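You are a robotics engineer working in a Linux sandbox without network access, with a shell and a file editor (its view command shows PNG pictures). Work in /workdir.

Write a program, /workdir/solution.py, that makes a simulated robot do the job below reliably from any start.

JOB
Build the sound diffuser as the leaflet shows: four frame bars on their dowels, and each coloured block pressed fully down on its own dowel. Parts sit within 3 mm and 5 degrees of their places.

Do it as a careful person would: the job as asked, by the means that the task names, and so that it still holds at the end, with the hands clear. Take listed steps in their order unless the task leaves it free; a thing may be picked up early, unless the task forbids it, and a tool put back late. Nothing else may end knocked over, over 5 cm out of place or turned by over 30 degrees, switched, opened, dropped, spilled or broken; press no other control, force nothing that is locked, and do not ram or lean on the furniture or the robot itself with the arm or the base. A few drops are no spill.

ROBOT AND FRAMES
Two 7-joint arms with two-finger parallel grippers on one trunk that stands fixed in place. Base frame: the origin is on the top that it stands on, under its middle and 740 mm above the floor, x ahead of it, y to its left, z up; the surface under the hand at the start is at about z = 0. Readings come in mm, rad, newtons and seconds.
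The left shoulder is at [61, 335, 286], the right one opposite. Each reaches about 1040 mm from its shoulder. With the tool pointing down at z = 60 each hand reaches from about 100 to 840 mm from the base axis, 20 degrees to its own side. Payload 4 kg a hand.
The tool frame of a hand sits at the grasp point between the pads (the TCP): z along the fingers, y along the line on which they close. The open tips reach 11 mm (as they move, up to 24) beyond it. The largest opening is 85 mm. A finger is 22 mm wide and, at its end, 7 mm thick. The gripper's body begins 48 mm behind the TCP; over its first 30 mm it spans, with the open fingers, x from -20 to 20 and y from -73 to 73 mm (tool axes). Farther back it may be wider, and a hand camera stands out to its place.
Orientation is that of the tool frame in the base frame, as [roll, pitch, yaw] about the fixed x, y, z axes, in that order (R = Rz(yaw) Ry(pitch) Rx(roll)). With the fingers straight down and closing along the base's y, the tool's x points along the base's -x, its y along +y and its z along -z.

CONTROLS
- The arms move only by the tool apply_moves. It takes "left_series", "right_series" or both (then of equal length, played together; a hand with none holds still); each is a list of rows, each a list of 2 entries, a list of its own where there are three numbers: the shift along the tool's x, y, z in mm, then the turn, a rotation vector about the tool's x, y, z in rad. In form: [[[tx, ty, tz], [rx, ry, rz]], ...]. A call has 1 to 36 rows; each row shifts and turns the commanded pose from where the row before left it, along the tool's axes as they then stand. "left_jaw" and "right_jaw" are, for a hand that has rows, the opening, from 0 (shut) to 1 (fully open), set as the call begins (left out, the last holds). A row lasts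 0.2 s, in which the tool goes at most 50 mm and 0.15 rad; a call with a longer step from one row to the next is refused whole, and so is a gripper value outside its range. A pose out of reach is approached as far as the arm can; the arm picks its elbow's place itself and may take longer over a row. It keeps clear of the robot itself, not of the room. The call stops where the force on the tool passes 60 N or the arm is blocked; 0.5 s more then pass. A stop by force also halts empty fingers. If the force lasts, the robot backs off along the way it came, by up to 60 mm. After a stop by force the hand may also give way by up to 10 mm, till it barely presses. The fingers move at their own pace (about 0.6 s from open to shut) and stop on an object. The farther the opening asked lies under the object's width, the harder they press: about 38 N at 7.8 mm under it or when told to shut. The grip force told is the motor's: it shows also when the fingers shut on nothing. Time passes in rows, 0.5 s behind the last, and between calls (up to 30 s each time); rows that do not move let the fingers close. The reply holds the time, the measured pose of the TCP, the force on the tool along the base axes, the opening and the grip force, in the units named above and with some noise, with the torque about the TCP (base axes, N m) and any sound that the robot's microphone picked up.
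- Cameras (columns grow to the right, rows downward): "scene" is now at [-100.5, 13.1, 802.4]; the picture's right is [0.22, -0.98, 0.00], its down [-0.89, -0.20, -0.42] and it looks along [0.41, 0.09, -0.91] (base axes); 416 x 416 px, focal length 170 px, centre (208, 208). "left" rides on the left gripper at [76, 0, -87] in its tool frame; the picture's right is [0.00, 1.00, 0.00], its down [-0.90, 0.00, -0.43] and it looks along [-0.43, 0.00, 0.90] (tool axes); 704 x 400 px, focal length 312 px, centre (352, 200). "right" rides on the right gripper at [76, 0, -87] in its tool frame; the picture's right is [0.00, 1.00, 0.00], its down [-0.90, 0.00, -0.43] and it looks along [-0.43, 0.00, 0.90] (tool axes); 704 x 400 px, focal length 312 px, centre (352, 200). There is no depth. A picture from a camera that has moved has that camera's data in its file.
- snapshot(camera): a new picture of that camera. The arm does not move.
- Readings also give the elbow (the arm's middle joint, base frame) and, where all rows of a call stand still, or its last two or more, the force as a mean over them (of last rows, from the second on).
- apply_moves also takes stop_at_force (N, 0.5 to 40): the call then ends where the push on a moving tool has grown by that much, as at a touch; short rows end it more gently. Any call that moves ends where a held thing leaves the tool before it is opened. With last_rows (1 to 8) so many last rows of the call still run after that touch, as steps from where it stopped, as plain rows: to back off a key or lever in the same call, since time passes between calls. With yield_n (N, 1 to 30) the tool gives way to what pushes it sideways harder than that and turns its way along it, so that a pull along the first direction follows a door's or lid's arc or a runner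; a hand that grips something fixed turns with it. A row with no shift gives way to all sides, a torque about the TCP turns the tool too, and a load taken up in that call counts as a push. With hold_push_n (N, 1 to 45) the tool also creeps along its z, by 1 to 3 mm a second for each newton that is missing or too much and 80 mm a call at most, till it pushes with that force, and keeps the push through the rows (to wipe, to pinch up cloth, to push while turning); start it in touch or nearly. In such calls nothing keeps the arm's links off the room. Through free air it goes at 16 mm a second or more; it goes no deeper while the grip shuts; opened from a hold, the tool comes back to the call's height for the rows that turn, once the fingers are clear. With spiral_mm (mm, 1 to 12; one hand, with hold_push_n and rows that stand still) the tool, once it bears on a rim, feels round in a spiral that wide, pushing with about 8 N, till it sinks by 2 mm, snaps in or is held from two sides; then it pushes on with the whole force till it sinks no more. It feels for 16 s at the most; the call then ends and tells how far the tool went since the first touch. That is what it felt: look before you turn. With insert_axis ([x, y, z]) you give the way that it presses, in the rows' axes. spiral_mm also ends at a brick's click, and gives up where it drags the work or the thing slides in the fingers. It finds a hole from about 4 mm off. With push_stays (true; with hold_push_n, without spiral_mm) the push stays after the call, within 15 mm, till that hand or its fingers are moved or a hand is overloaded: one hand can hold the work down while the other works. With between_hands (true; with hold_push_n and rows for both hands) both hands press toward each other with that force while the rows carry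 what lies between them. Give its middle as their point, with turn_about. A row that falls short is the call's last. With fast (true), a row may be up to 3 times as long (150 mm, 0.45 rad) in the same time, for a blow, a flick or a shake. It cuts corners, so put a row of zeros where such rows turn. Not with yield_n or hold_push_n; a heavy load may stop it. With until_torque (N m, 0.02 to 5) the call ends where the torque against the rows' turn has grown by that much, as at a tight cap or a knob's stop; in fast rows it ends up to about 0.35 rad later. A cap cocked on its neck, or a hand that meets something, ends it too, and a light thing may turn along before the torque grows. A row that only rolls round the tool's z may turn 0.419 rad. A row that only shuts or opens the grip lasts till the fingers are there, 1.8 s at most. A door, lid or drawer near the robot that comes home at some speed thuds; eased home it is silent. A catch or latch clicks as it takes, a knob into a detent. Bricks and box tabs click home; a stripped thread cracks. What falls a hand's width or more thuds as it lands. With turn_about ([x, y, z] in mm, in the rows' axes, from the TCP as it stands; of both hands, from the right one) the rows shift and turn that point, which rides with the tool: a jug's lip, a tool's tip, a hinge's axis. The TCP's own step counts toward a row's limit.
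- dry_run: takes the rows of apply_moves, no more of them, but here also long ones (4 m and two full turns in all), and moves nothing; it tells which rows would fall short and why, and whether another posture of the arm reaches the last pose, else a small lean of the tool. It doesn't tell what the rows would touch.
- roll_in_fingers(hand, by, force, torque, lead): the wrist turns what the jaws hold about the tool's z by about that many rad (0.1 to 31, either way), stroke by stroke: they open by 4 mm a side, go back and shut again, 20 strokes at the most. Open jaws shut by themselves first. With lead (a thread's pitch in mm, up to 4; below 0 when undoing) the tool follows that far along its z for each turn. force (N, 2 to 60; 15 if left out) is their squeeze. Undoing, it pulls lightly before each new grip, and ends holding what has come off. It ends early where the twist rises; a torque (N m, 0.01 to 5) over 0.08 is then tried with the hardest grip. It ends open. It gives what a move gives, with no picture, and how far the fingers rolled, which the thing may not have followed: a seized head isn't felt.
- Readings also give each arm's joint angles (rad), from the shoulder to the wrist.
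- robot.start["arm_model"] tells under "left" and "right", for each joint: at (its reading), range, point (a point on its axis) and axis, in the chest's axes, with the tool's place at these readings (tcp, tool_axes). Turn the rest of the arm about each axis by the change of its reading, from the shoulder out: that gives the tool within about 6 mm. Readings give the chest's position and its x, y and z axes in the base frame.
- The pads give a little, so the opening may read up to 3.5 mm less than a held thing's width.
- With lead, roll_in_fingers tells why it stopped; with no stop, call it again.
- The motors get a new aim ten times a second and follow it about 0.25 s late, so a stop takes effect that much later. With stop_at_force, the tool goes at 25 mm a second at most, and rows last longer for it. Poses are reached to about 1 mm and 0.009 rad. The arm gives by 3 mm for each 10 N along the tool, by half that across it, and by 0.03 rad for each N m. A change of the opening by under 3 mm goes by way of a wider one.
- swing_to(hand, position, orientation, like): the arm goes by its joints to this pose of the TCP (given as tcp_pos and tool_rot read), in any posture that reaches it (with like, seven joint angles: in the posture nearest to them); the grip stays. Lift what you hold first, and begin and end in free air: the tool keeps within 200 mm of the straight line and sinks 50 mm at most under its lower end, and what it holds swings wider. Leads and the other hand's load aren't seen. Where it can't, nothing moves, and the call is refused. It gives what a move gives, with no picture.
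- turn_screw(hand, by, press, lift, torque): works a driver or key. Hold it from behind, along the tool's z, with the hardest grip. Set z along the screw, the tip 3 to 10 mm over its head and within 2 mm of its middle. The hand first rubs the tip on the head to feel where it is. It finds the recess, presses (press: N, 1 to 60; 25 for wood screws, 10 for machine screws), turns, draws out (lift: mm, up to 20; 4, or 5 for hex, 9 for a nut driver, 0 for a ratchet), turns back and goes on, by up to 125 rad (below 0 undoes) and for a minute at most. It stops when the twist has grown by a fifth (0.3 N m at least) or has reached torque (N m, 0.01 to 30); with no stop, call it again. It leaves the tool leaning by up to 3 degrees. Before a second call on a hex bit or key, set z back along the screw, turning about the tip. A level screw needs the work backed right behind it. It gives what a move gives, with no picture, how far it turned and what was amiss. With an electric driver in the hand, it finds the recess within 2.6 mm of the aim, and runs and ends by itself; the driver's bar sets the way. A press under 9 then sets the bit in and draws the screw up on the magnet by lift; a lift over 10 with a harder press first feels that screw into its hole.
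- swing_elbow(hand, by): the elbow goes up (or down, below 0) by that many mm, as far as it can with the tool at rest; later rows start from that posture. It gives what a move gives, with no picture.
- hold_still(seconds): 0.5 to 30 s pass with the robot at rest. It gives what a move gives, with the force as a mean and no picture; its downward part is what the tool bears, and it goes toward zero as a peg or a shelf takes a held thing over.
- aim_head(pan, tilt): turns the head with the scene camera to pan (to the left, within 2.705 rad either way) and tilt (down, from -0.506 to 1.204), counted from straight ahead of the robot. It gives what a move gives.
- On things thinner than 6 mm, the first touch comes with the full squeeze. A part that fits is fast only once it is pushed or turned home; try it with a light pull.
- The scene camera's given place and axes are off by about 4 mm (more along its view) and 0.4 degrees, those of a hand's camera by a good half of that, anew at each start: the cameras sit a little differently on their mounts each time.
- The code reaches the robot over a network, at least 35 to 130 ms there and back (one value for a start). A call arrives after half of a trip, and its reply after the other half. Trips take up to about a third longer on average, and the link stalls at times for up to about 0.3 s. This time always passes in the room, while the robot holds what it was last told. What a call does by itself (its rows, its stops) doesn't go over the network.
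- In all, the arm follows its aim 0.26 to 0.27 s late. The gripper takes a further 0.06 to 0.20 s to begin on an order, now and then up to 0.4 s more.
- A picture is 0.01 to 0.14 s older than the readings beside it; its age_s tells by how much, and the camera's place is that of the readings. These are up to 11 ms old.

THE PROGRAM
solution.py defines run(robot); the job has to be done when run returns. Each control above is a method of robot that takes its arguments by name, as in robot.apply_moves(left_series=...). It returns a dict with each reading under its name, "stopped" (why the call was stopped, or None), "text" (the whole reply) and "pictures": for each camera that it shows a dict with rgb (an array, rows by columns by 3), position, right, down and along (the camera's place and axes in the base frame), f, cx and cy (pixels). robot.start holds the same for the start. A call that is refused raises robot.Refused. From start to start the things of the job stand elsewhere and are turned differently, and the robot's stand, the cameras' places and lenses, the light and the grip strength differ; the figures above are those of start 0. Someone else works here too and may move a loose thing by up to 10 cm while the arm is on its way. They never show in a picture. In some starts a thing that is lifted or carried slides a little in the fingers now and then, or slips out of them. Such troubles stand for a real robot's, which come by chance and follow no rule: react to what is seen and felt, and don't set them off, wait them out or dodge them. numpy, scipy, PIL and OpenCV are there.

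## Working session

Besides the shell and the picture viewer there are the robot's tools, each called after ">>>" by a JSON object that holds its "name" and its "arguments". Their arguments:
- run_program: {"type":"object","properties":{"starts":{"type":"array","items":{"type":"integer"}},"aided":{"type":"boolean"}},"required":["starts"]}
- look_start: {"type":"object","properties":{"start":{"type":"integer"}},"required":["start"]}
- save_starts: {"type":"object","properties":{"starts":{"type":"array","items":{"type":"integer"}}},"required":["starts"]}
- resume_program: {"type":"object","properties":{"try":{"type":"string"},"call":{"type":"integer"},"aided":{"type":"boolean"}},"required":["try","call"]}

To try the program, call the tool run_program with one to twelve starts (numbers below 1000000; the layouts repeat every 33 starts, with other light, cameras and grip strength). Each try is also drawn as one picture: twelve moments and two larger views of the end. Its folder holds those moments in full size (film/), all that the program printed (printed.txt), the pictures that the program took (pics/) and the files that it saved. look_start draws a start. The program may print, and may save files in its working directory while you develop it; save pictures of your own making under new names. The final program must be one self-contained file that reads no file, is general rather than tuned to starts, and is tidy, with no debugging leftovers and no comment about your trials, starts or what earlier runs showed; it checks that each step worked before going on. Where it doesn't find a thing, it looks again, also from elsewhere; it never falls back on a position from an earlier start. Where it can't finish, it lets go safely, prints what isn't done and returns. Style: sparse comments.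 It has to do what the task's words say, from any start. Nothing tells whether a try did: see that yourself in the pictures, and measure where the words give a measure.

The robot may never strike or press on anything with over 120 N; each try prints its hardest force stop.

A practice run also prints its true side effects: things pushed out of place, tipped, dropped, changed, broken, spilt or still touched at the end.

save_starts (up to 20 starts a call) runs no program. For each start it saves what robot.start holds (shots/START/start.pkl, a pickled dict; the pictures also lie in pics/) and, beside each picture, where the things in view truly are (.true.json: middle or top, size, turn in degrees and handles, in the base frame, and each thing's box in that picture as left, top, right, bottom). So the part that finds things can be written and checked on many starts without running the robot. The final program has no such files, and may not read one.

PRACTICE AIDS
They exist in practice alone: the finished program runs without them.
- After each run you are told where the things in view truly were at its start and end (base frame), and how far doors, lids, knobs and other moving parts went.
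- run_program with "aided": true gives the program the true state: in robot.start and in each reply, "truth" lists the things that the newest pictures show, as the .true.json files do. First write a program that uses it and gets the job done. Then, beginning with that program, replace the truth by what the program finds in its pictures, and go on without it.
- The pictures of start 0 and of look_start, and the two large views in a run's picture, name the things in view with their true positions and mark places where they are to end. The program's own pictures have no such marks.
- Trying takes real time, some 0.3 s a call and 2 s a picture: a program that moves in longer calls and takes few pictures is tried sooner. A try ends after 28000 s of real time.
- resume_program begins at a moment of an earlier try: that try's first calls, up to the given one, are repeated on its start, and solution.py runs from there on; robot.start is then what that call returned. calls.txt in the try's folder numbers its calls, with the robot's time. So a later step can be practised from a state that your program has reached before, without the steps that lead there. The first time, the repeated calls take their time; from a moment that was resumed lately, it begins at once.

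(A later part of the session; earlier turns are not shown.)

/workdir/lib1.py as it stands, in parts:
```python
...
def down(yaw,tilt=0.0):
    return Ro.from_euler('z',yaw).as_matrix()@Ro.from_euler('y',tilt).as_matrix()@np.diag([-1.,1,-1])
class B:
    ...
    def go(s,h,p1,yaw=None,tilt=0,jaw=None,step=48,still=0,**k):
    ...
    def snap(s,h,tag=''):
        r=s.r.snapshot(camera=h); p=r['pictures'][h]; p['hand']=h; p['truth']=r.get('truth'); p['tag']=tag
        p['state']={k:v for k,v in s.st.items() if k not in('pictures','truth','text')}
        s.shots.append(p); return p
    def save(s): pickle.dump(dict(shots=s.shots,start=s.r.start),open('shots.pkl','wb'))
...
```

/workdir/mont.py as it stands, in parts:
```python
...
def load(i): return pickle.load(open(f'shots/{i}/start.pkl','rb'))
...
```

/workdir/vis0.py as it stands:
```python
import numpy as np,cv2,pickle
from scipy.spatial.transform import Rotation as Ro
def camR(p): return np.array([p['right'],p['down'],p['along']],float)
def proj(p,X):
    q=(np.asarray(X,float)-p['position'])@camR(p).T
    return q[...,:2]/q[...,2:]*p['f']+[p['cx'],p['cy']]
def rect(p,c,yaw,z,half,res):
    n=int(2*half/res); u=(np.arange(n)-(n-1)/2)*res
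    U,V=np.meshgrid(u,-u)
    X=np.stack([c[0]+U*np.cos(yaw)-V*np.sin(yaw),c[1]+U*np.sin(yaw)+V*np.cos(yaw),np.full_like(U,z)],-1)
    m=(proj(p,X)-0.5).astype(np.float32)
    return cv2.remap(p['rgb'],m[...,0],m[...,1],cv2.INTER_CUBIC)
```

```bash
cd /workdir; cat runs/*_start1/log.txt | cut -c1-330; grep EX runs/*_start3/log.txt | cut -c1-400
```

```text
l [475.7 405.4 340.    0.    0. ] err [-0.3  0.4 -0.8] [ 2. -2.  2.] [-1.2, -0.7, -0.1] [0.03, 0.06, 0.03] 85.5 [0.611, 0.419, 1.208, 1.471, -0.391, 1.515, -2.555] 669.9
r [536.4 -85.8 340.    0.    0. ] err [-0.2 -0.2  1.2] [ 2. -1. -0.] [0.5, -1.0, -1.3] [0.03, 0.04, 0.02] 85.1 [0.211, 0.607, -0.56, 0.986, 0.309, 1.618, 2.471] 634.8
r [ 300.  -560.   340.    -1.2    0. ] err [ 1.5 -0.4  1.5] [ 3. -3.  1.] [-0.4, 0.2, -0.2] [0.01, 0.0, 0.04] 85.1 [-0.777, 0.058, -0.009, 1.688, -0.003, 1.396, 2.712] 705.4
l [400.  400.  340.    0.6   0. ] err [-0.8  0.1  0.3] [-3. -2.  5.] [-0.1, -0.5, 0.9] [0.03, 0.02, 0.01] 85.5 [0.99, 0.429, 1.731, 1.689, -0.429, 1.531, -2.971] 665.7
l [360.   400.   340.     0.6    0.43] err [ 0.4 -0.4  1.2] [-1. -4.  2.] [-0.8, -0.2, -0.3] [-0.03, 0.02, 0.01] 85.5 [0.503, 0.574, 1.426, 1.513, -0.431, 1.948, -2.801] 634.2
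l [340.   130.   340.     0.     0.43] err [-0.1 -0.3 -0.4] [3. 0. 0.] [-0.6, -0.8, -1.0] [-0.01, 0.02, 0.02] 85.5 [1.218, 0.62, 1.374, 1.431, -0.552, 1.997, -3.019] 623.9
l [420. 130. 340.   0.   0.] err [ 0.7  0.1 -0.5] [ 6.  3. -2.] [0.2, 0.1, -0.2] [0.04, 0.01, 0.0] 85.5 [1.414, 0.607, 1.604, 1.496, -0.604, 1.653, -2.998] 628.6
l [348.11 224.91 200.     0.3    0.  ] err [-0.7 -0.  -0.4] [-4. -3.  2.] [0.0, -1.1, -0.4] [-0.02, -0.01, 0.03] 85.5 [1.461, 0.754, 1.826, 2.128, -0.756, 1.33, -2.77] 591.9
   EX {'left hand out of reach, approached as far as the arm can': 'row 8 (row 8: joint 6, 7 at its end (1 is at the shoulder); short by 3.0 mm and 0.14 rad)'}
l [326.42 238.83 170.     1.7    0.  ] err [ 6.7 -3.   8.8] [  -0.   -2. -459.] [0.2, -0.1, 0.1] [-0.01, 0.01, 0.01] 85.5 [1.11, 1.412, 2.342, 2.204, -0.925, 2.051, -3.061] 345.2
   EX {'left hand out of reach, approached as far as the arm can': 'row 1 (row 1: joint 6, 7 at its end (1 is at the shoulder); short by 3.0 mm and 0.14 rad)'}
l [309.02 219.83 200.     3.1    0.  ] err [ 22.3  17.2 -21.1] [   -1.    -3. -1850.] [0.3, 0.1, 0.2] [-0.02, -0.06, -0.02] 85.5 [1.108, 1.408, 2.344, 2.21, -0.918, 2.047, -3.06] 350.0
   EX {'left hand out of reach, approached as far as the arm can': 'row 1 (row 1: joint 6, 7 at its end (1 is at the shoulder); short by 30.0 mm and 0.0 rad)'}
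l [330.  219.  340.    1.2   0. ] err [   1.1   18.1 -150. ] [-2.  0. 50.] [-0.4, 0.5, 0.1] [-0.01, -0.01, 0.04] 85.5 [1.11, 1.386, 2.36, 2.187, -0.897, 2.054, -3.065] 357.1
l [300.  560.  340.    1.2   0. ] err [-0.6  1.5  0.8] [-10.  -7.  -2.] [-0.1, 0.1, -0.4] [-0.02, -0.04, 0.01] 85.5 [0.321, 0.71, 2.018, 1.717, -0.644, 1.751, -2.651] 600.2
r [ 400.  -280.   340.    -0.6    0. ] err [ 0.  -1.1  0.7] [-1. -2.  1.] [0.4, -1.0, 0.6] [0.01, -0.03, 0.01] 85.1 [-0.258, 0.101, -0.443, 1.655, 0.045, 1.395, 2.353] 704.8
r [ 360.   -280.    340.     -0.6     0.43] err [ 0.7 -0.3 -0.4] [ 3. -5.  1.] [1.0, -0.1, -0.6] [0.01, 0.04, 0.02] 85.1 [-0.365, 0.269, -0.4, 1.553, -0.15, 1.684, 2.513] 693.0
r [340.   -20.   340.     0.     0.43] err [-0.9 -1.8 -0.9] [1. 3. 3.] [-0.2, 0.2, -0.3] [-0.01, 0.01, -0.01] 85.1 [0.304, 0.571, -0.639, 1.176, -0.009, 1.766, 2.236] 640.3
r [420. -20. 340.   0.   0.] err [ 0.5 -0.6 -1.6] [-0.  2. -1.] [1.2, 0.1, -1.1] [0.01, 0.03, -0.04] 85.1 [0.356, 0.457, -0.59, 1.241, 0.248, 1.515, 2.232] 667.6
   EX {'right hand out of reach, approached as far as the arm can': 'row 6 (row 6: the arm would meet the other arm; short by 24.0 mm and 0.017 rad)'}
r [348.11 213.09 200.    -0.3    0.  ] err [  5.3 -18.8  11.2] [ 1. -2. 27.] [-0.6, -0.1, 0.0] [0.02, 0.01, -0.01] 85.1 [0.74, 0.901, -0.82, 0.993, 0.616, 1.461, 1.466] 553.8
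r [326.42 199.17 170.    -1.7    0.  ] err [ 0.3 -0.2  1. ] [ 3.  1. -4.] [0.0, 0.2, 0.6] [0.01, 0.01, -0.04] 85.1 [0.876, 0.834, -0.49, 1.121, 0.37, 1.269, 0.105] 571.1
   EX {'right hand out of reach, approached as far as the arm can': 'row 9 (row 9: the arm would meet the other arm; short by 2.0 mm and 0.07 rad)'}
r [309.02 218.17 200.    -3.1    0.  ] err [ 2.9 -2.6 -2. ] [  2.   0. 206.] [-0.3, -0.3, 0.0] [-0.01, 0.0, -0.04] 85.1 [0.735, 1.361, -1.915, 1.016, 1.567, 1.97, -1.538] 379.5
   EX {'right hand out of reach, approached as far as the arm can': 'row 1 (row 1: the arm would meet the other arm; short by 11.0 mm and 0.14 rad)'}
r [330.  219.  340.   -1.2   0. ] err [ -17.9   -3.6 -142.1] [    1.     2. -1691.] [-0.5, -0.3, 0.6] [-0.01, 0.03, -0.02] 85.1 [0.735, 1.361, -1.915, 1.016, 1.567, 1.97, -1.536] 379.5
r [ 300.  -560.   340.    -1.2    0. ] err [ 0.3 -0.4  1.4] [ 0. -1. -1.] [0.5, 0.2, -1.0] [0.01, 0.01, 0.01] 85.1 [-1.539, 1.044, -2.204, 1.67, 0.902, 2.047, 1.463] 503.5
   EX {'right hand out of reach, approached as far as the arm can': 'row 3 (row 3: joint 6, 7 at its end (1 is at the shoulder); short by 12.0 mm and 0.017 rad)'}
   EX {'right hand out of reach, approached as far as the arm can': 'row 4 (row 4: joint 6, 7 at its end (1 is at the shoulder); short by 3.0 mm and 0.14 rad)'}
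   EX {'right hand out of reach, approached as far as the arm can': 'row 1 (row 1: joint 6, 7 at its end (1 is at the shoulder); short by 3.0 mm and 0.14 rad)'}
   EX {'right hand out of reach, approached as far as the arm can': 'row 1 (row 1: joint 6, 7 at its end (1 is at the shoulder); short by 36.0 mm and 0.122 rad)'}
```

```bash
cd /workdir; rm -rf runs/007*; cat >> lib1.py <<'E'
PI=math.pi
SH={'left':np.array([60.,330,286]),'right':np.array([60.,-330,286])}
def ik(h,P):
    R=down(*P[3:5]);w=np.array(P[:3])-309.5*R[:,2]-SH[h]
    a,b=420.8,314.4;d=np.linalg.norm(w);phi=math.atan2(w[1],w[0])
    q4=math.acos(np.clip((d*d-a*a-b*b)/(2*a*b),-1,1))
    q2=math.atan2(math.hypot(*w[:2]),w[2])-math.atan2(b*math.sin(q4),a+b*math.cos(q4))
    q5,q6,g=(Ro.from_euler('ZY',[phi,q2+q4]).inv()*Ro.from_matrix(R)).as_euler('ZYZ')
    q7=g%(2*PI)-PI;s=1 if h=='left' else -1
    return [-s*phi,q2,0,q4,s*q5,q6,s*q7]
def home(b,h,P):
    b.st=b.r.swing_to(hand=h,position=list(P[:3]),orientation=Ro.from_matrix(down(*P[3:])).as_euler('xyz').tolist(),like=[float(x) for x in ik(h,P)])
    b.cmd[h]=np.array(P,float)
    print('swing',h,b.st[h+'_tcp_pos'],b.st[h+'_tool_rot'],b.st[h+'_joint angles'],np.round(ik(h,P),2),b.st['time'],{k:v for k,v in b.st.items() if k not in b.r.start and k!='truth'},file=b.log)
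def elbow(b,h):
    b.st=b.r.swing_elbow(hand=h,by=150)
    print('elbow',h,b.st[h+'_tcp_pos'],b.st[h+'_joint angles'],b.st[h+'_elbow'][2],b.st['time'],{k:v for k,v in b.st.items() if k not in b.r.start and k!='truth'},file=b.log)
E
cat lib1.py > solution.py; cat >> solution.py <<'E'
def run(robot):
    b=B(robot)
    tr=robot.start['truth']; tr=tr['things'] if isinstance(tr,dict) else tr
    c=[t for t in tr if 'board' in t['name']][0]['centre']
    for h in b.cmd: b.go(h,[min(b.cmd[h][0],450),b.cmd[h][1],400])
    home(b,'right',[230,-620,400,PI-.8,0]);home(b,'left',[230,620,400,PI+.8,0])
    for h,sg in(('left',1),('right',-1)):
        Y=lambda y:50+sg*y
        for P in((300,Y(370),420,PI,0),(480,Y(350),420,PI,0),(400,Y(90),420,PI-sg*PI,0),(250,Y(90),420,PI-sg*PI,.3)):
            b.go(h,P[:3],*P[3:]);b.snap(h,'survey')
        phi=math.atan2(c[1]-330*sg,c[0]-60)
        for yaw,z in((2.2,210),(.7,170),(-.9,210)):
            yaw=phi+PI-sg*yaw
            b.go(h,[c[0]+20*np.cos(yaw),c[1]+20*np.sin(yaw),z],yaw);b.snap(h,'cal')
        elbow(b,h)
        b.go(h,[380,sg*300,380],PI)
        b.go(h,[230,620*sg,400],PI+sg*.8)
    b.save()
E
```

```text
(no output)
```

>>> {"name": "run_program", "arguments": {"starts": [1,3], "aided": true}}

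```text
start 1: the program ran to its end; ended at 74 s after 38 calls; force stops 0; side effects: none; picture: runs/008_start1/film.png
truly, at the start (base frame, mm): diffuser back board middle [329.0, 219.0, 15.0], turned -85.0 degrees; frame bar middle [322.0, 446.0, 9.0], turned 178.0 degrees; frame bar middle [339.0, -68.0, 9.0], turned 175.0 degrees; frame bar middle [274.0, 503.0, 9.0], turned -180.0 degrees; frame bar middle [307.0, -134.0, 9.0], turned 176.0 degrees; white block middle [187.0, 190.0, 18.0], turned 94.0 degrees; white block middle [487.0, 493.0, 18.0], turned -59.0 degrees; orange block middle [199.0, 16.0, 30.0], turned -18.0 degrees; orange block middle [161.0, 307.0, 30.0], turned 145.0 degrees; orange block middle [466.0, 16.0, 30.0], turned -26.0 degrees; orange block middle [432.0, 383.0, 30.0], turned -101.0 degrees; teal block middle [94.0, 190.0, 43.0], turned -109.0 degrees; teal block middle [196.0, 419.0, 43.0], turned 118.0 degrees; teal block middle [357.0, 69.0, 43.0], turned 51.0 degrees; teal block middle [398.0, 566.0, 43.0], turned 152.0 degrees; black block middle [465.0, -106.0, 55.0], turned -60.0 degrees
truly, at the end (base frame, mm): diffuser back board middle [329.0, 219.0, 15.0], turned -85.0 degrees; frame bar middle [322.0, 446.0, 9.0], turned 178.0 degrees; frame bar middle [339.0, -68.0, 9.0], turned 175.0 degrees; frame bar middle [274.0, 503.0, 9.0], turned -180.0 degrees; frame bar middle [307.0, -134.0, 9.0], turned 176.0 degrees; white block middle [187.0, 190.0, 18.0], turned 94.0 degrees; white block middle [487.0, 493.0, 18.0], turned -59.0 degrees; orange block middle [199.0, 16.0, 30.0], turned -18.0 degrees; orange block middle [161.0, 307.0, 30.0], turned 145.0 degrees; orange block middle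 [466.0, 16.0, 30.0], turned -26.0 degrees; orange block middle [432.0, 383.0, 30.0], turned -101.0 degrees; teal block middle [94.0, 190.0, 43.0], turned -109.0 degrees; teal block middle [196.0, 419.0, 43.0], turned 118.0 degrees; teal block middle [357.0, 69.0, 43.0], turned 51.0 degrees; teal block middle [398.0, 566.0, 43.0], turned 152.0 degrees; black block middle [465.0, -106.0, 55.0], turned -60.0 degrees

start 3: the program ran to its end; ended at 71 s after 38 calls; force stops 0; side effects: none; picture: runs/008_start3/film.png
truly, at the start (base frame, mm): diffuser back board middle [336.0, -112.0, 15.0], turned -89.0 degrees; frame bar middle [325.0, 179.0, 9.0], turned 176.0 degrees; frame bar middle [322.0, -388.0, 9.0], turned 174.0 degrees; frame bar middle [498.0, 198.0, 9.0], turned 50.0 degrees; frame bar middle [361.0, -445.0, 9.0], turned 179.0 degrees; white block middle [115.0, 162.0, 18.0], turned -161.0 degrees; white block middle [132.0, 9.0, 18.0], turned 1.0 degrees; white block middle [159.0, 90.0, 18.0], turned -91.0 degrees; orange block middle [161.0, -394.0, 30.0], turned -42.0 degrees; orange block middle [196.0, -39.0, 30.0], turned 82.0 degrees; orange block middle [432.0, -254.0, 30.0], turned 91.0 degrees; orange block middle [322.0, 115.0, 30.0], turned 77.0 degrees; teal block middle [151.0, -128.0, 43.0], turned -70.0 degrees; teal block middle [232.0, 246.0, 43.0], turned -89.0 degrees; teal block middle [350.0, -295.0, 43.0], turned 150.0 degrees; teal block middle [338.0, 246.0, 43.0], turned 24.0 degrees
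truly, at the end (base frame, mm): diffuser back board middle [336.0, -112.0, 15.0], turned -89.0 degrees; frame bar middle [325.0, 179.0, 9.0], turned 176.0 degrees; frame bar middle [322.0, -388.0, 9.0], turned 174.0 degrees; frame bar middle [498.0, 198.0, 9.0], turned 50.0 degrees; frame bar middle [361.0, -445.0, 9.0], turned 179.0 degrees; white block middle [115.0, 162.0, 18.0], turned -161.0 degrees; white block middle [132.0, 9.0, 18.0], turned 1.0 degrees; white block middle [159.0, 90.0, 18.0], turned -91.0 degrees; orange block middle [161.0, -394.0, 30.0], turned -42.0 degrees; orange block middle [196.0, -39.0, 30.0], turned 82.0 degrees; orange block middle [432.0, -254.0, 30.0], turned 91.0 degrees; orange block middle [322.0, 115.0, 30.0], turned 77.0 degrees; teal block middle [151.0, -128.0, 43.0], turned -70.0 degrees; teal block middle [232.0, 246.0, 43.0], turned -89.0 degrees; teal block middle [350.0, -295.0, 43.0], turned 150.0 degrees; teal block middle [338.0, 246.0, 43.0], turned 24.0 degrees
```

```bash
cd /workdir; cat runs/*_start1/log.txt | sed 's/\] \[[^]]*\] \[[^]]*\] 8/] 8/' | cut -c1-330; grep EX runs/*_start3/log.txt | cut -c1-400; python3 - <<'E'
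from vis0 import *
import glob
S=pickle.load(open(glob.glob('runs/*_start1/shots.pkl')[0],'rb'))['shots']
ims=[p['rgb'] for p in S if p['tag']=='survey']+[S[4]['rgb']]
cv2.imwrite('tmp/m2.png',np.vstack([np.hstack(ims[i:i+3]) for i in (0,3,6)])[...,::-1])
E
```

```text
l [450.  405.4 400.    0.    0. ] err [-0.1  0.2 -0.7] [ 2. -4.  2.] 85.5 [0.67, 0.326, 1.253, 1.37, -0.312, 1.656, -2.606] 680.1
r [450.  -85.8 400.    0.    0. ] err [ 1.4 -0.5  0.5] [ 2. -5.  1.] 85.1 [0.204, 0.415, -0.607, 1.105, 0.237, 1.682, 2.398] 670.4
swing right [229.9, -620.2, 400.3] [-3.14, 0.0, -0.799] [-0.935, 0.049, 0.119, 1.51, -0.007, 1.583, 0.255] [-1.04  0.05  0.    1.51 -0.    1.58  0.24] 9.7 {}
swing left [230.3, 619.9, 400.4] [-3.141, 0.002, 0.803] [-0.869, 0.049, 0.187, 1.51, -0.009, 1.585, 0.251] [-1.04  0.05  0.    1.51 -0.    1.58  0.24] 18.6 {}
l [300.   420.   420.     3.14   0.  ] err [-1.4 -0.3 -0.5] [ 2. -1. -3.] 85.5 [-0.531, -0.14, -0.136, 1.623, -0.017, 1.653, 0.4] 701.9
l [480.   400.   420.     3.14   0.  ] err [-2.5  2.3  2.3] [-0. -1. -2.] 85.5 [-0.342, 0.281, -0.246, 1.168, 0.068, 1.698, 0.115] 693.5
l [400. 140. 420.   0.   0.] err [-0.6  0.7 -1. ] [ 4. -2.  0.] 85.5 [-0.154, 0.291, -0.946, 1.276, 0.241, 1.689, 2.398] 685.1
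l [250.  140.  420.    0.    0.3] err [-1.4  0.7 -0.4] [ 2. -2. -1.] 85.5 [-0.265, 0.136, -0.991, 1.461, -0.086, 1.831, 2.395] 704.1
l [346.05 229.46 210.     0.55   0.  ] err [-2.  -0.4 -0.4] [-1.  8. -6.] 85.5 [-0.394, 0.195, -0.838, 2.061, 0.173, 0.962, 2.063] 696.4
l [319.77 236.75 170.     2.05   0.  ] err [-0.7  0.1 -0.2] [-0.  0.  2.] 85.5 [-0.147, 0.166, -0.548, 2.218, 0.12, 0.784, 0.609] 702.4
l [311.53 209.26 210.     3.65   0.  ] err [ 0.9  0.  -0.1] [-0. -0.  2.] 85.5 [0.073, 0.079, -0.391, 2.131, 0.037, 0.937, -0.997] 704.2
elbow left [312.2, 209.6, 209.8] [0.072, 0.079, -0.391, 2.133, 0.037, 0.937, -0.993] 704.2 39.7 {'left hand out of reach, approached as far as the arm can': 'row 1'}
l [380.   300.   380.     3.14   0.  ] err [-0.1  1.6 -1.8] [-2. -0.  4.] 85.5 [-0.124, 0.023, -0.211, 1.607, 0.003, 1.51, -0.093] 705.4
l [230.   620.   400.     3.94   0.  ] err [ 0.3 -1.3  0.2] [ 1.  1. -1.] 85.5 [-0.651, 0.042, 0.414, 1.52, -0.014, 1.583, 0.265] 707.7
r [ 300.   -320.    420.      3.14    0.  ] err [-0.5  1.6  0.6] [-7.  2.  0.] 85.1 [-0.478, -0.182, -0.401, 1.637, -0.063, 1.672, 0.077] 700.4
r [ 480.   -300.    420.      3.14    0.  ] err [-2.5 -2.6  3.1] [-1. -2. -2.] 85.1 [-0.319, 0.304, -0.572, 1.175, 0.164, 1.707, -0.213] 687.1
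r [400.   -40.   420.     6.28   0.  ] err [-0.2 -0.8 -0.1] [ 1. -0. -4.] 85.1 [0.093, 0.571, -1.278, 1.073, 0.565, 1.838, 1.986] 645.8
r [250.   -40.   420.     6.28   0.3 ] err [ 0.3 -1.4  0.6] [ 2. -9. -2.] 85.1 [0.009, 0.494, -1.381, 1.272, 0.204, 1.822, 1.806] 659.1
r [348.7  222.45 210.     6.46   0.  ] err [ 1.6 -0.4  0.5] [-1. -2.  1.] 85.1 [0.773, 1.002, -0.979, 0.859, 0.778, 1.567, 1.862] 520.7
r [333.84 199.59 170.     4.96   0.  ] err [-0.6  0.2  0.4] [ 3.  2. -0.] 85.1 [0.778, 0.901, -0.73, 1.094, 0.564, 1.332, 0.382] 550.5
r [309.46 214.73 210.     3.36   0.  ] err [-0.2  1.1 -0.1] [ 2.  0. -2.] 85.1 [0.974, 0.805, -0.384, 1.011, 0.278, 1.372, -1.091] 578.2
elbow right [308.6, 215.6, 209.7] [1.044, 0.784, -0.218, 1.016, 0.157, 1.358, -1.018] 583.0 67.6 {'right hand out of reach, approached as far as the arm can': 'row 1'}
r [ 380.   -300.    380.      3.14    0.  ] err [0.2 2.1 1.3] [ 0.  2. -0.] 85.1 [0.187, 0.017, 0.093, 1.604, -0.002, 1.522, -0.094] 708.9
r [ 230.   -620.    400.      2.34    0.  ] err [-0.3  1.3  0.7] [-3. -1. -5.] 85.1 [-0.368, 0.037, 0.714, 1.531, -0.023, 1.581, 0.278] 704.1
```

View /workdir/tmp/m2.png

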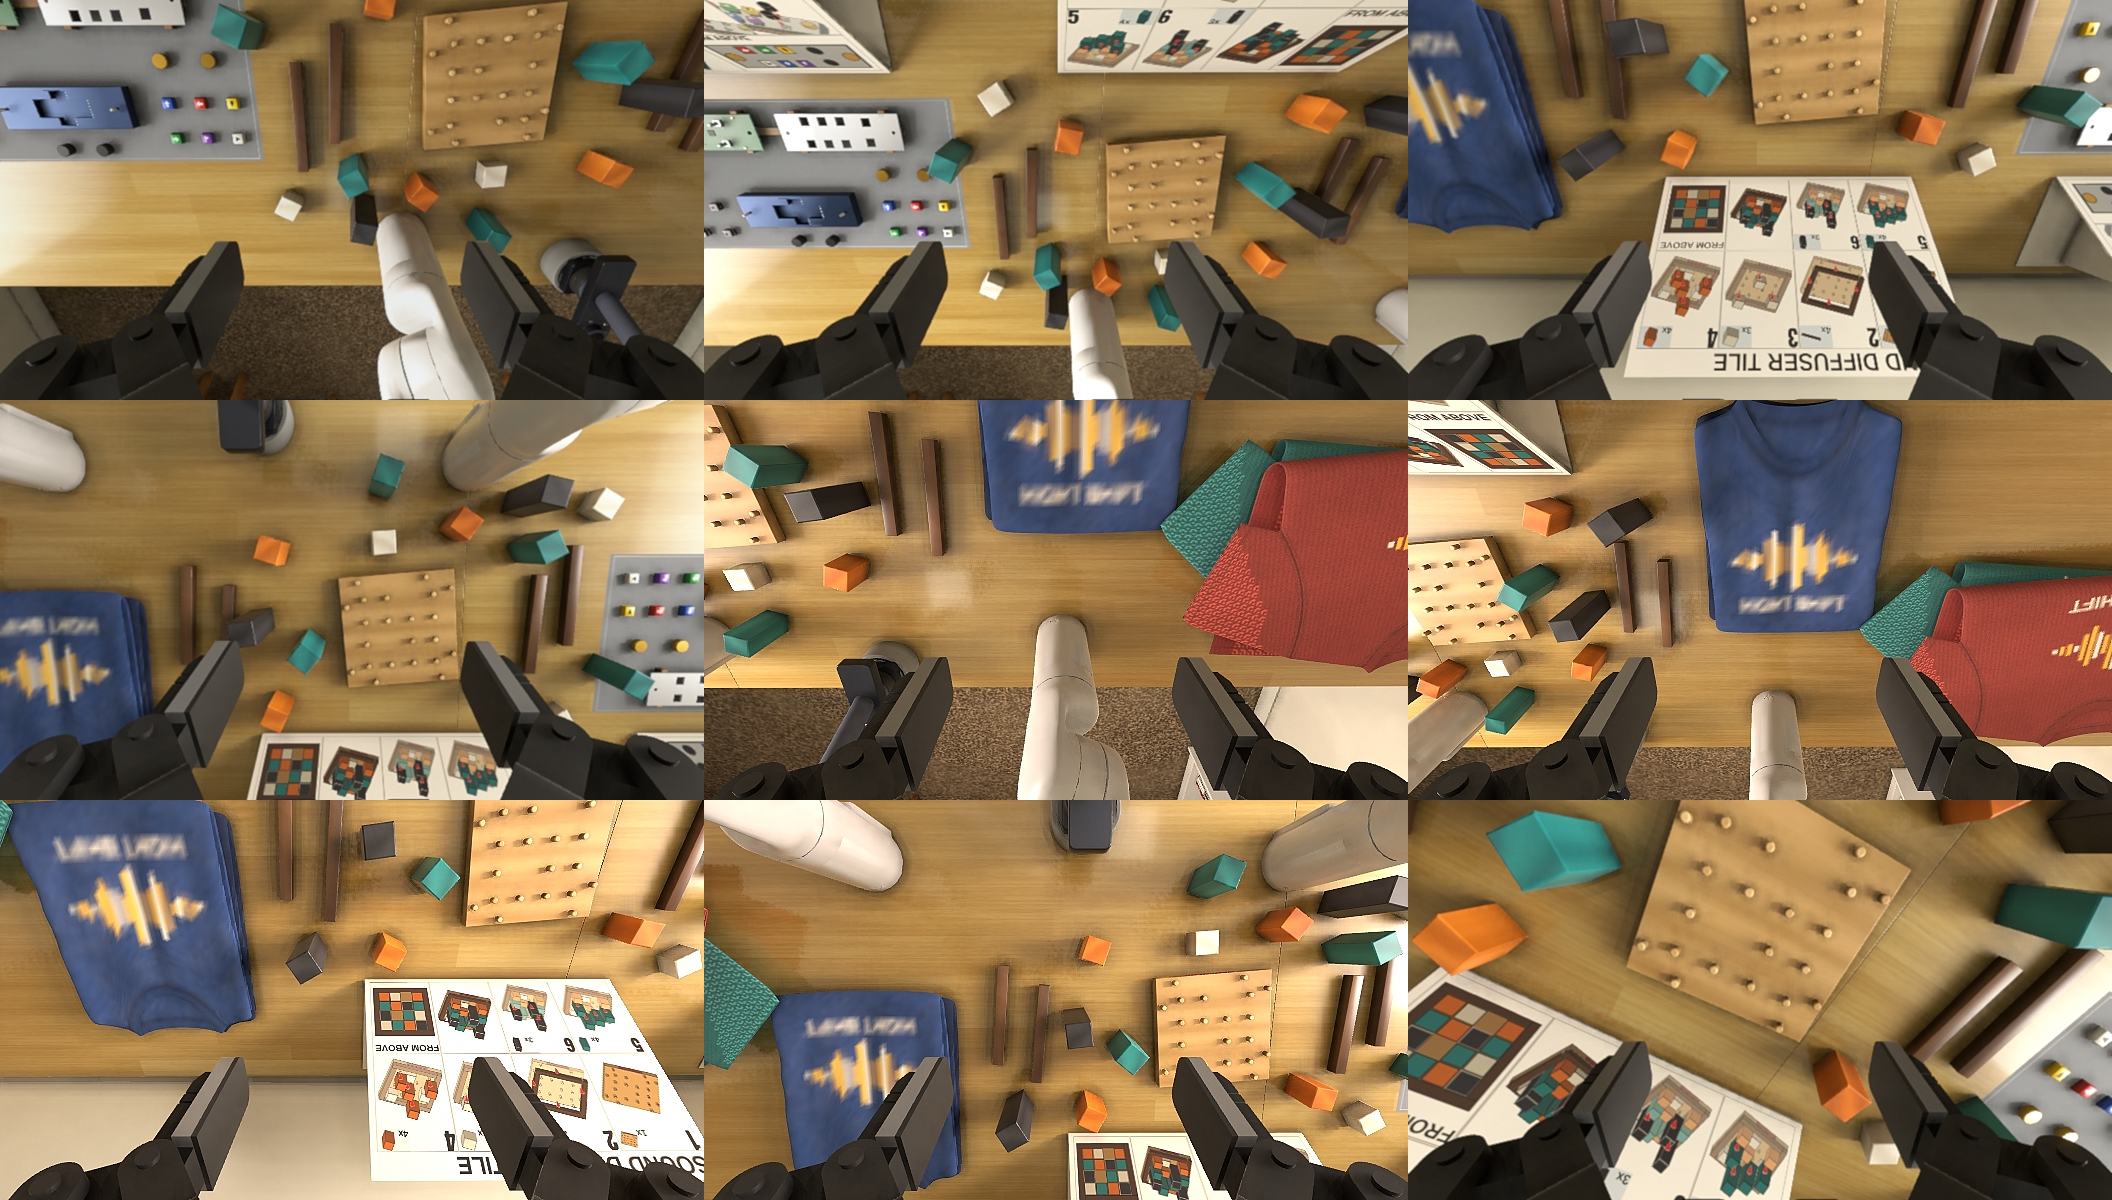

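>>> {"name": "run_program", "arguments": {"starts": [0,4,10,12,13,15,17,25,26,32], "aided": true}}

```text
start 0: the program ran to its end; ended at 72 s after 38 calls; force stops 0; side effects: none; picture: runs/009_start0/film.png
truly, at the start (base frame, mm): diffuser back board middle [219.0, 79.0, 15.0], turned -88.0 degrees; frame bar middle [389.0, 366.0, 9.0], turned -179.0 degrees; frame bar middle [87.0, -141.0, 9.0], turned -74.0 degrees; frame bar middle [219.0, 422.0, 9.0], turned 166.0 degrees; frame bar middle [399.0, -231.0, 9.0], turned 2.0 degrees; white block middle [166.0, 238.0, 18.0], turned -93.0 degrees; white block middle [441.0, 32.0, 18.0], turned 12.0 degrees; white block middle [200.0, 322.0, 18.0], turned -11.0 degrees; orange block middle [274.0, -167.0, 30.0], turned -87.0 degrees; orange block middle [427.0, 429.0, 30.0], turned -167.0 degrees; orange block middle [309.0, -89.0, 30.0], turned -103.0 degrees; orange block middle [294.0, 305.0, 30.0], turned -93.0 degrees; teal block middle [387.0, -45.0, 43.0], turned 118.0 degrees; teal block middle [295.0, 242.0, 43.0], turned -113.0 degrees; teal block middle [368.0, 75.0, 43.0], turned 133.0 degrees; teal block middle [408.0, 208.0, 43.0], turned -155.0 degrees
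truly, at the end (base frame, mm): diffuser back board middle [219.0, 79.0, 15.0], turned -88.0 degrees; frame bar middle [389.0, 366.0, 9.0], turned -179.0 degrees; frame bar middle [87.0, -141.0, 9.0], turned -74.0 degrees; frame bar middle [219.0, 422.0, 9.0], turned 166.0 degrees; frame bar middle [399.0, -231.0, 9.0], turned 2.0 degrees; white block middle [166.0, 238.0, 18.0], turned -93.0 degrees; white block middle [441.0, 32.0, 18.0], turned 12.0 degrees; white block middle [200.0, 322.0, 18.0], turned -11.0 degrees; orange block middle [274.0, -167.0, 30.0], turned -87.0 degrees; orange block middle [427.0, 429.0, 30.0], turned -167.0 degrees; orange block middle [309.0, -89.0, 30.0], turned -103.0 degrees; orange block middle [294.0, 305.0, 30.0], turned -93.0 degrees; teal block middle [387.0, -45.0, 43.0], turned 118.0 degrees; teal block middle [295.0, 242.0, 43.0], turned -113.0 degrees; teal block middle [368.0, 75.0, 43.0], turned 133.0 degrees; teal block middle [408.0, 208.0, 43.0], turned -155.0 degrees

start 4: the program ran to its end; ended at 68 s after 38 calls; force stops 0; side effects: none; picture: runs/009_start4/film.png
truly, at the start (base frame, mm): diffuser back board middle [324.0, 91.0, 15.0], turned -88.0 degrees; frame bar middle [484.0, 421.0, 9.0], turned 119.0 degrees; frame bar middle [291.0, -186.0, 9.0], turned 179.0 degrees; frame bar middle [335.0, 403.0, 9.0], turned 170.0 degrees; frame bar middle [170.0, -136.0, 9.0], turned 93.0 degrees; white block middle [457.0, 281.0, 18.0], turned -69.0 degrees; white block middle [166.0, 25.0, 18.0], turned -28.0 degrees; white block middle [350.0, 475.0, 18.0], turned 104.0 degrees; orange block middle [481.0, -4.0, 30.0], turned -139.0 degrees; orange block middle [477.0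, 177.0, 30.0], turned 29.0 degrees; orange block middle [292.0, -50.0, 30.0], turned 171.0 degrees; orange block middle [371.0, 241.0, 30.0], turned -10.0 degrees; teal block middle [280.0, -114.0, 43.0], turned 165.0 degrees; teal block middle [256.0, 247.0, 43.0], turned -10.0 degrees; teal block middle [239.0, -242.0, 43.0], turned -88.0 degrees; teal block middle [349.0, 307.0, 43.0], turned 142.0 degrees
truly, at the end (base frame, mm): diffuser back board middle [324.0, 91.0, 15.0], turned -88.0 degrees; frame bar middle [484.0, 421.0, 9.0], turned 119.0 degrees; frame bar middle [291.0, -186.0, 9.0], turned 179.0 degrees; frame bar middle [335.0, 403.0, 9.0], turned 170.0 degrees; frame bar middle [170.0, -136.0, 9.0], turned 93.0 degrees; white block middle [457.0, 281.0, 18.0], turned -69.0 degrees; white block middle [166.0, 25.0, 18.0], turned -28.0 degrees; white block middle [350.0, 475.0, 18.0], turned 104.0 degrees; orange block middle [481.0, -4.0, 30.0], turned -139.0 degrees; orange block middle [477.0, 177.0, 30.0], turned 29.0 degrees; orange block middle [292.0, -50.0, 30.0], turned 171.0 degrees; orange block middle [371.0, 241.0, 30.0], turned -10.0 degrees; teal block middle [280.0, -114.0, 43.0], turned 165.0 degrees; teal block middle [256.0, 247.0, 43.0], turned -10.0 degrees; teal block middle [239.0, -242.0, 43.0], turned -88.0 degrees; teal block middle [349.0, 307.0, 43.0], turned 142.0 degrees

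start 10: the program ran to its end; ended at 68 s after 38 calls; force stops 0; side effects: none; picture: runs/009_start10/film.png
truly, at the start (base frame, mm): diffuser back board middle [332.0, 169.0, 15.0], turned -86.0 degrees; frame bar middle [373.0, 392.0, 9.0], turned 180.0 degrees; frame bar middle [335.0, -160.0, 9.0], turned 12.0 degrees; frame bar middle [165.0, -173.0, 9.0], turned 95.0 degrees; white block middle [258.0, 318.0, 18.0], turned 94.0 degrees; white block middle [249.0, 25.0, 18.0], turned -135.0 degrees; white block middle [353.0, 470.0, 18.0], turned -90.0 degrees; orange block middle [178.0, 60.0, 30.0], turned 112.0 degrees; orange block middle [431.0, 310.0, 30.0], turned 43.0 degrees; orange block middle [140.0, 170.0, 30.0], turned 33.0 degrees; orange block middle [160.0, 353.0, 30.0], turned 4.0 degrees; teal block middle [383.0, -10.0, 43.0], turned -150.0 degrees; teal block middle [318.0, 307.0, 43.0], turned 15.0 degrees; teal block middle [473.0, -66.0, 43.0], turned -14.0 degrees; teal block middle [455.0, 514.0, 43.0], turned 23.0 degrees; black block middle [129.0, -5.0, 55.0], turned -162.0 degrees
truly, at the end (base frame, mm): diffuser back board middle [332.0, 169.0, 15.0], turned -86.0 degrees; frame bar middle [373.0, 392.0, 9.0], turned 180.0 degrees; frame bar middle [335.0, -160.0, 9.0], turned 12.0 degrees; frame bar middle [159.0, 462.0, 9.0], turned 171.0 degrees; frame bar middle [165.0, -173.0, 9.0], turned 95.0 degrees; white block middle [258.0, 318.0, 18.0], turned 94.0 degrees; white block middle [249.0, 25.0, 18.0], turned -135.0 degrees; white block middle [353.0, 470.0, 18.0], turned -90.0 degrees; orange block middle [178.0, 60.0, 30.0], turned 112.0 degrees; orange block middle [431.0,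 310.0, 30.0], turned 43.0 degrees; orange block middle [140.0, 170.0, 30.0], turned 33.0 degrees; orange block middle [160.0, 353.0, 30.0], turned 4.0 degrees; teal block middle [383.0, -10.0, 43.0], turned -150.0 degrees; teal block middle [318.0, 307.0, 43.0], turned 15.0 degrees; teal block middle [473.0, -66.0, 43.0], turned -14.0 degrees; teal block middle [455.0, 514.0, 43.0], turned 23.0 degrees

start 12: the program ran to its end; ended at 73 s after 38 calls; force stops 0; side effects: none; picture: runs/009_start12/film.png
truly, at the start (base frame, mm): diffuser back board middle [286.0, 172.0, 15.0], turned 178.0 degrees; frame bar middle [313.0, 484.0, 9.0], turned -172.0 degrees; frame bar middle [337.0, -88.0, 9.0], turned -178.0 degrees; frame bar middle [339.0, 550.0, 9.0], turned 169.0 degrees; frame bar middle [310.0, -141.0, 9.0], turned 174.0 degrees; white block middle [231.0, 364.0, 18.0], turned 5.0 degrees; white block middle [434.0, 219.0, 18.0], turned 87.0 degrees; orange block middle [364.0, 29.0, 30.0], turned -55.0 degrees; orange block middle [413.0, 411.0, 30.0], turned -51.0 degrees; orange block middle [116.0, -11.0, 30.0], turned 20.0 degrees; orange block middle [361.0, 319.0, 30.0], turned 55.0 degrees; teal block middle [136.0, 121.0, 43.0], turned -122.0 degrees; teal block middle [449.0, 478.0, 43.0], turned -109.0 degrees; teal block middle [448.0, 30.0, 43.0], turned 136.0 degrees; teal block middle [432.0, 278.0, 43.0], turned 5.0 degrees; black block middle [434.0, 135.0, 55.0], turned 28.0 degrees
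truly, at the end (base frame, mm): diffuser back board middle [286.0, 172.0, 15.0], turned 178.0 degrees; frame bar middle [313.0, 484.0, 9.0], turned -172.0 degrees; frame bar middle [337.0, -88.0, 9.0], turned -178.0 degrees; frame bar middle [339.0, 550.0, 9.0], turned 169.0 degrees; frame bar middle [310.0, -141.0, 9.0], turned 174.0 degrees; white block middle [231.0, 364.0, 18.0], turned 5.0 degrees; white block middle [434.0, 219.0, 18.0], turned 87.0 degrees; white block middle [186.0, 460.0, 18.0], turned 157.0 degrees; orange block middle [364.0, 29.0, 30.0], turned -55.0 degrees; orange block middle [413.0, 411.0, 30.0], turned -51.0 degrees; orange block middle [116.0, -11.0, 30.0], turned 20.0 degrees; orange block middle [361.0, 319.0, 30.0], turned 55.0 degrees; teal block middle [136.0, 121.0, 43.0], turned -122.0 degrees; teal block middle [449.0, 478.0, 43.0], turned -109.0 degrees; teal block middle [448.0, 30.0, 43.0], turned 136.0 degrees; teal block middle [432.0, 278.0, 43.0], turned 5.0 degrees

start 13: the program ran to its end; ended at 69 s after 38 calls; force stops 0; side effects: none; picture: runs/009_start13/film.png
truly, at the start (base frame, mm): diffuser back board middle [243.0, 105.0, 15.0], turned -72.0 degrees; frame bar middle [290.0, 417.0, 9.0], turned 179.0 degrees; frame bar middle [306.0, -142.0, 9.0], turned 178.0 degrees; frame bar middle [398.0, 463.0, 9.0], turned 175.0 degrees; frame bar middle [289.0, -196.0, 9.0], turned 174.0 degrees; white block middle [443.0, 244.0, 18.0], turned -117.0 degrees; white block middle [271.0, -52.0, 18.0], turned -18.0 degrees; white block middle [264.0, 489.0, 18.0], turned 163.0 degrees; orange block middle [106.0, -55.0, 30.0], turned -56.0 degrees; orange block middle [561.0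, 416.0, 30.0], turned -156.0 degrees; orange block middle [540.0, -157.0, 30.0], turned 93.0 degrees; teal block middle [411.0, -7.0, 43.0], turned 96.0 degrees; teal block middle [200.0, 345.0, 43.0], turned -97.0 degrees; teal block middle [451.0, 53.0, 43.0], turned 152.0 degrees; teal block middle [283.0, 320.0, 43.0], turned 91.0 degrees; black block middle [342.0, 282.0, 55.0], turned 166.0 degrees
truly, at the end (base frame, mm): diffuser back board middle [243.0, 105.0, 15.0], turned -72.0 degrees; frame bar middle [290.0, 417.0, 9.0], turned 179.0 degrees; frame bar middle [306.0, -142.0, 9.0], turned 178.0 degrees; frame bar middle [398.0, 463.0, 9.0], turned 175.0 degrees; frame bar middle [289.0, -196.0, 9.0], turned 174.0 degrees; white block middle [443.0, 244.0, 18.0], turned -117.0 degrees; white block middle [271.0, -52.0, 18.0], turned -18.0 degrees; white block middle [264.0, 489.0, 18.0], turned 163.0 degrees; orange block middle [106.0, -55.0, 30.0], turned -56.0 degrees; orange block middle [561.0, 416.0, 30.0], turned -156.0 degrees; orange block middle [540.0, -157.0, 30.0], turned 93.0 degrees; orange block middle [137.0, 430.0, 30.0], turned -137.0 degrees; teal block middle [411.0, -7.0, 43.0], turned 96.0 degrees; teal block middle [200.0, 345.0, 43.0], turned -97.0 degrees; teal block middle [451.0, 53.0, 43.0], turned 152.0 degrees; teal block middle [283.0, 320.0, 43.0], turned 91.0 degrees

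start 15: the program ran to its end; ended at 71 s after 38 calls; force stops 0; side effects: none; picture: runs/009_start15/film.png
truly, at the start (base frame, mm): diffuser back board middle [386.0, 65.0, 15.0], turned 172.0 degrees; frame bar middle [384.0, 320.0, 9.0], turned -178.0 degrees; frame bar middle [287.0, -179.0, 9.0], turned -169.0 degrees; frame bar middle [154.0, 409.0, 9.0], turned -4.0 degrees; frame bar middle [365.0, -248.0, 9.0], turned -179.0 degrees; white block middle [216.0, 262.0, 18.0], turned -81.0 degrees; white block middle [124.0, -116.0, 18.0], turned -53.0 degrees; white block middle [150.0, 335.0, 18.0], turned 69.0 degrees; orange block middle [235.0, -74.0, 30.0], turned -60.0 degrees; orange block middle [394.0, 255.0, 30.0], turned 117.0 degrees; orange block middle [169.0, -8.0, 30.0], turned 15.0 degrees; orange block middle [324.0, 234.0, 30.0], turned 130.0 degrees; teal block middle [134.0, -218.0, 43.0], turned -117.0 degrees; teal block middle [379.0, 457.0, 43.0], turned 103.0 degrees; teal block middle [209.0, 86.0, 43.0], turned 56.0 degrees; teal block middle [104.0, 217.0, 43.0], turned 134.0 degrees
truly, at the end (base frame, mm): diffuser back board middle [386.0, 65.0, 15.0], turned 172.0 degrees; frame bar middle [384.0, 320.0, 9.0], turned -178.0 degrees; frame bar middle [287.0, -179.0, 9.0], turned -169.0 degrees; frame bar middle [154.0, 409.0, 9.0], turned -4.0 degrees; frame bar middle [365.0, -248.0, 9.0], turned -179.0 degrees; white block middle [216.0, 262.0, 18.0], turned -81.0 degrees; white block middle [124.0, -116.0, 18.0], turned -53.0 degrees; white block middle [150.0, 335.0, 18.0], turned 69.0 degrees; orange block middle [235.0, -74.0, 30.0], turned -60.0 degrees; orange block middle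 [394.0, 255.0, 30.0], turned 117.0 degrees; orange block middle [169.0, -8.0, 30.0], turned 15.0 degrees; orange block middle [324.0, 234.0, 30.0], turned 130.0 degrees; teal block middle [134.0, -218.0, 43.0], turned -117.0 degrees; teal block middle [379.0, 457.0, 43.0], turned 103.0 degrees; teal block middle [209.0, 86.0, 43.0], turned 56.0 degrees; teal block middle [104.0, 217.0, 43.0], turned 134.0 degrees

start 17: the program ran to its end; ended at 70 s after 38 calls; force stops 0; side effects: none; picture: runs/009_start17/film.png
truly, at the start (base frame, mm): diffuser back board middle [309.0, 99.0, 15.0], turned -88.0 degrees; frame bar middle [330.0, 375.0, 9.0], turned -172.0 degrees; frame bar middle [266.0, -145.0, 9.0], turned 179.0 degrees; frame bar middle [398.0, 461.0, 9.0], turned -1.0 degrees; frame bar middle [228.0, -205.0, 9.0], turned 179.0 degrees; white block middle [455.0, 203.0, 18.0], turned -27.0 degrees; white block middle [175.0, -55.0, 18.0], turned 55.0 degrees; orange block middle [477.0, 23.0, 30.0], turned -149.0 degrees; orange block middle [456.0, 383.0, 30.0], turned -18.0 degrees; orange block middle [157.0, 155.0, 30.0], turned 14.0 degrees; orange block middle [112.0, 242.0, 30.0], turned 9.0 degrees; teal block middle [252.0, -94.0, 43.0], turned 151.0 degrees; teal block middle [297.0, 258.0, 43.0], turned 142.0 degrees; teal block middle [318.0, -45.0, 43.0], turned 44.0 degrees; teal block middle [221.0, 269.0, 43.0], turned -74.0 degrees; black block middle [101.0, -70.0, 55.0], turned -83.0 degrees
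truly, at the end (base frame, mm): diffuser back board middle [309.0, 99.0, 15.0], turned -88.0 degrees; frame bar middle [330.0, 375.0, 9.0], turned -172.0 degrees; frame bar middle [266.0, -145.0, 9.0], turned 179.0 degrees; frame bar middle [398.0, 461.0, 9.0], turned -1.0 degrees; frame bar middle [228.0, -205.0, 9.0], turned 179.0 degrees; white block middle [455.0, 203.0, 18.0], turned -27.0 degrees; white block middle [175.0, -55.0, 18.0], turned 55.0 degrees; white block middle [155.0, 389.0, 18.0], turned 173.0 degrees; orange block middle [477.0, 23.0, 30.0], turned -149.0 degrees; orange block middle [456.0, 383.0, 30.0], turned -18.0 degrees; orange block middle [157.0, 155.0, 30.0], turned 14.0 degrees; orange block middle [112.0, 242.0, 30.0], turned 9.0 degrees; teal block middle [252.0, -94.0, 43.0], turned 151.0 degrees; teal block middle [297.0, 258.0, 43.0], turned 142.0 degrees; teal block middle [318.0, -45.0, 43.0], turned 44.0 degrees; teal block middle [221.0, 269.0, 43.0], turned -74.0 degrees

start 25: the program ran to its end; ended at 70 s after 38 calls; force stops 0; side effects: none; picture: runs/009_start25/film.png
truly, at the start (base frame, mm): diffuser back board middle [325.0, -110.0, 15.0], turned -90.0 degrees; frame bar middle [57.0, 98.0, 9.0], turned -168.0 degrees; frame bar middle [308.0, -317.0, 9.0], turned 95.0 degrees; frame bar middle [191.0, 224.0, 9.0], turned -172.0 degrees; frame bar middle [366.0, -440.0, 9.0], turned 3.0 degrees; white block middle [246.0, 55.0, 18.0], turned -63.0 degrees; white block middle [119.0, -183.0, 18.0], turned 176.0 degrees; white block middle [143.0, 31.0, 18.0], turned 29.0 degrees; orange block middle [205.0, -357.0, 30.0], turned -18.0 degrees; orange block middle [406.0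, 64.0, 30.0], turned -153.0 degrees; orange block middle [463.0, -168.0, 30.0], turned 157.0 degrees; orange block middle [384.0, 147.0, 30.0], turned -68.0 degrees; teal block middle [174.0, -255.0, 43.0], turned 94.0 degrees; teal block middle [536.0, 174.0, 43.0], turned -162.0 degrees; teal block middle [233.0, -239.0, 43.0], turned -163.0 degrees; teal block middle [337.0, 46.0, 43.0], turned 95.0 degrees
truly, at the end (base frame, mm): diffuser back board middle [325.0, -110.0, 15.0], turned -90.0 degrees; frame bar middle [57.0, 98.0, 9.0], turned -168.0 degrees; frame bar middle [308.0, -317.0, 9.0], turned 95.0 degrees; frame bar middle [191.0, 224.0, 9.0], turned -172.0 degrees; frame bar middle [366.0, -440.0, 9.0], turned 3.0 degrees; white block middle [246.0, 55.0, 18.0], turned -63.0 degrees; white block middle [119.0, -183.0, 18.0], turned 176.0 degrees; white block middle [143.0, 31.0, 18.0], turned 29.0 degrees; orange block middle [205.0, -357.0, 30.0], turned -18.0 degrees; orange block middle [406.0, 64.0, 30.0], turned -153.0 degrees; orange block middle [463.0, -168.0, 30.0], turned 157.0 degrees; orange block middle [384.0, 147.0, 30.0], turned -68.0 degrees; teal block middle [174.0, -255.0, 43.0], turned 94.0 degrees; teal block middle [536.0, 174.0, 43.0], turned -162.0 degrees; teal block middle [233.0, -239.0, 43.0], turned -163.0 degrees; teal block middle [337.0, 46.0, 43.0], turned 95.0 degrees

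start 26: the program ran to its end; ended at 69 s after 38 calls; force stops 0; side effects: none; picture: runs/009_start26/film.png
truly, at the start (base frame, mm): diffuser back board middle [316.0, 96.0, 15.0], turned -99.0 degrees; frame bar middle [294.0, 411.0, 9.0], turned 178.0 degrees; frame bar middle [389.0, -113.0, 9.0], turned 0.0 degrees; frame bar middle [460.0, 363.0, 9.0], turned 97.0 degrees; frame bar middle [258.0, -172.0, 9.0], turned 175.0 degrees; white block middle [149.0, 60.0, 18.0], turned 4.0 degrees; white block middle [473.0, 232.0, 18.0], turned 133.0 degrees; orange block middle [232.0, -82.0, 30.0], turned -109.0 degrees; orange block middle [362.0, 359.0, 30.0], turned 92.0 degrees; orange block middle [166.0, -29.0, 30.0], turned -153.0 degrees; orange block middle [412.0, 521.0, 30.0], turned -82.0 degrees; teal block middle [441.0, -65.0, 43.0], turned 13.0 degrees; teal block middle [406.0, 288.0, 43.0], turned -95.0 degrees; teal block middle [132.0, 246.0, 43.0], turned 61.0 degrees; teal block middle [187.0, 336.0, 43.0], turned -48.0 degrees; black block middle [140.0, 174.0, 55.0], turned -27.0 degrees
truly, at the end (base frame, mm): diffuser back board middle [316.0, 96.0, 15.0], turned -99.0 degrees; frame bar middle [294.0, 411.0, 9.0], turned 178.0 degrees; frame bar middle [389.0, -113.0, 9.0], turned 0.0 degrees; frame bar middle [460.0, 363.0, 9.0], turned 97.0 degrees; frame bar middle [258.0, -172.0, 9.0], turned 175.0 degrees; white block middle [149.0, 60.0, 18.0], turned 4.0 degrees; white block middle [473.0, 232.0, 18.0], turned 133.0 degrees; orange block middle [232.0, -82.0, 30.0], turned -109.0 degrees; orange block middle [362.0, 359.0, 30.0], turned 92.0 degrees; orange block middle [166.0, -29.0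, 30.0], turned -153.0 degrees; orange block middle [412.0, 521.0, 30.0], turned -82.0 degrees; teal block middle [441.0, -65.0, 43.0], turned 13.0 degrees; teal block middle [406.0, 288.0, 43.0], turned -95.0 degrees; teal block middle [132.0, 246.0, 43.0], turned 61.0 degrees; teal block middle [187.0, 336.0, 43.0], turned -48.0 degrees; black block middle [140.0, 174.0, 55.0], turned -27.0 degrees

start 32: the program ran to its end; ended at 70 s after 38 calls; force stops 0; side effects: none; picture: runs/009_start32/film.png
truly, at the start (base frame, mm): diffuser back board middle [325.0, -10.0, 15.0], turned -90.0 degrees; frame bar middle [140.0, 204.0, 9.0], turned -179.0 degrees; frame bar middle [305.0, -243.0, 9.0], turned 6.0 degrees; frame bar middle [372.0, 351.0, 9.0], turned 179.0 degrees; frame bar middle [329.0, -309.0, 9.0], turned -163.0 degrees; white block middle [442.0, 133.0, 18.0], turned 92.0 degrees; white block middle [34.0, -163.0, 18.0], turned 148.0 degrees; white block middle [276.0, 233.0, 18.0], turned -1.0 degrees; orange block middle [383.0, -158.0, 30.0], turned -177.0 degrees; orange block middle [191.0, 92.0, 30.0], turned 170.0 degrees; orange block middle [458.0, -112.0, 30.0], turned -21.0 degrees; orange block middle [467.0, 59.0, 30.0], turned -139.0 degrees; teal block middle [193.0, -180.0, 43.0], turned -118.0 degrees; teal block middle [345.0, 147.0, 43.0], turned -114.0 degrees; teal block middle [166.0, -85.0, 43.0], turned 59.0 degrees; teal block middle [463.0, 296.0, 43.0], turned -50.0 degrees
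truly, at the end (base frame, mm): diffuser back board middle [325.0, -10.0, 15.0], turned -90.0 degrees; frame bar middle [140.0, 204.0, 9.0], turned -179.0 degrees; frame bar middle [305.0, -243.0, 9.0], turned 6.0 degrees; frame bar middle [372.0, 351.0, 9.0], turned 179.0 degrees; frame bar middle [329.0, -309.0, 9.0], turned -163.0 degrees; white block middle [442.0, 133.0, 18.0], turned 92.0 degrees; white block middle [34.0, -163.0, 18.0], turned 148.0 degrees; white block middle [276.0, 233.0, 18.0], turned -1.0 degrees; orange block middle [383.0, -158.0, 30.0], turned -177.0 degrees; orange block middle [191.0, 92.0, 30.0], turned 170.0 degrees; orange block middle [458.0, -112.0, 30.0], turned -21.0 degrees; orange block middle [467.0, 59.0, 30.0], turned -139.0 degrees; teal block middle [193.0, -180.0, 43.0], turned -118.0 degrees; teal block middle [345.0, 147.0, 43.0], turned -114.0 degrees; teal block middle [166.0, -85.0, 43.0], turned 59.0 degrees; teal block middle [463.0, 296.0, 43.0], turned -50.0 degrees
```

```bash
cd /workdir; grep -h EX runs/009*/log.txt | cut -c1-250; mkdir -p data; for d in runs/008* runs/009*; do cp $d/shots.pkl data/s${d##*start}.pkl; done; ls data; df -h . | tail -1
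```

```text
s0.pkl
s1.pkl
s10.pkl
s12.pkl
s13.pkl
s15.pkl
s17.pkl
s25.pkl
s26.pkl
s3.pkl
s32.pkl
s4.pkl
/dev/vda        252G  2.0G   80G   3% /
```

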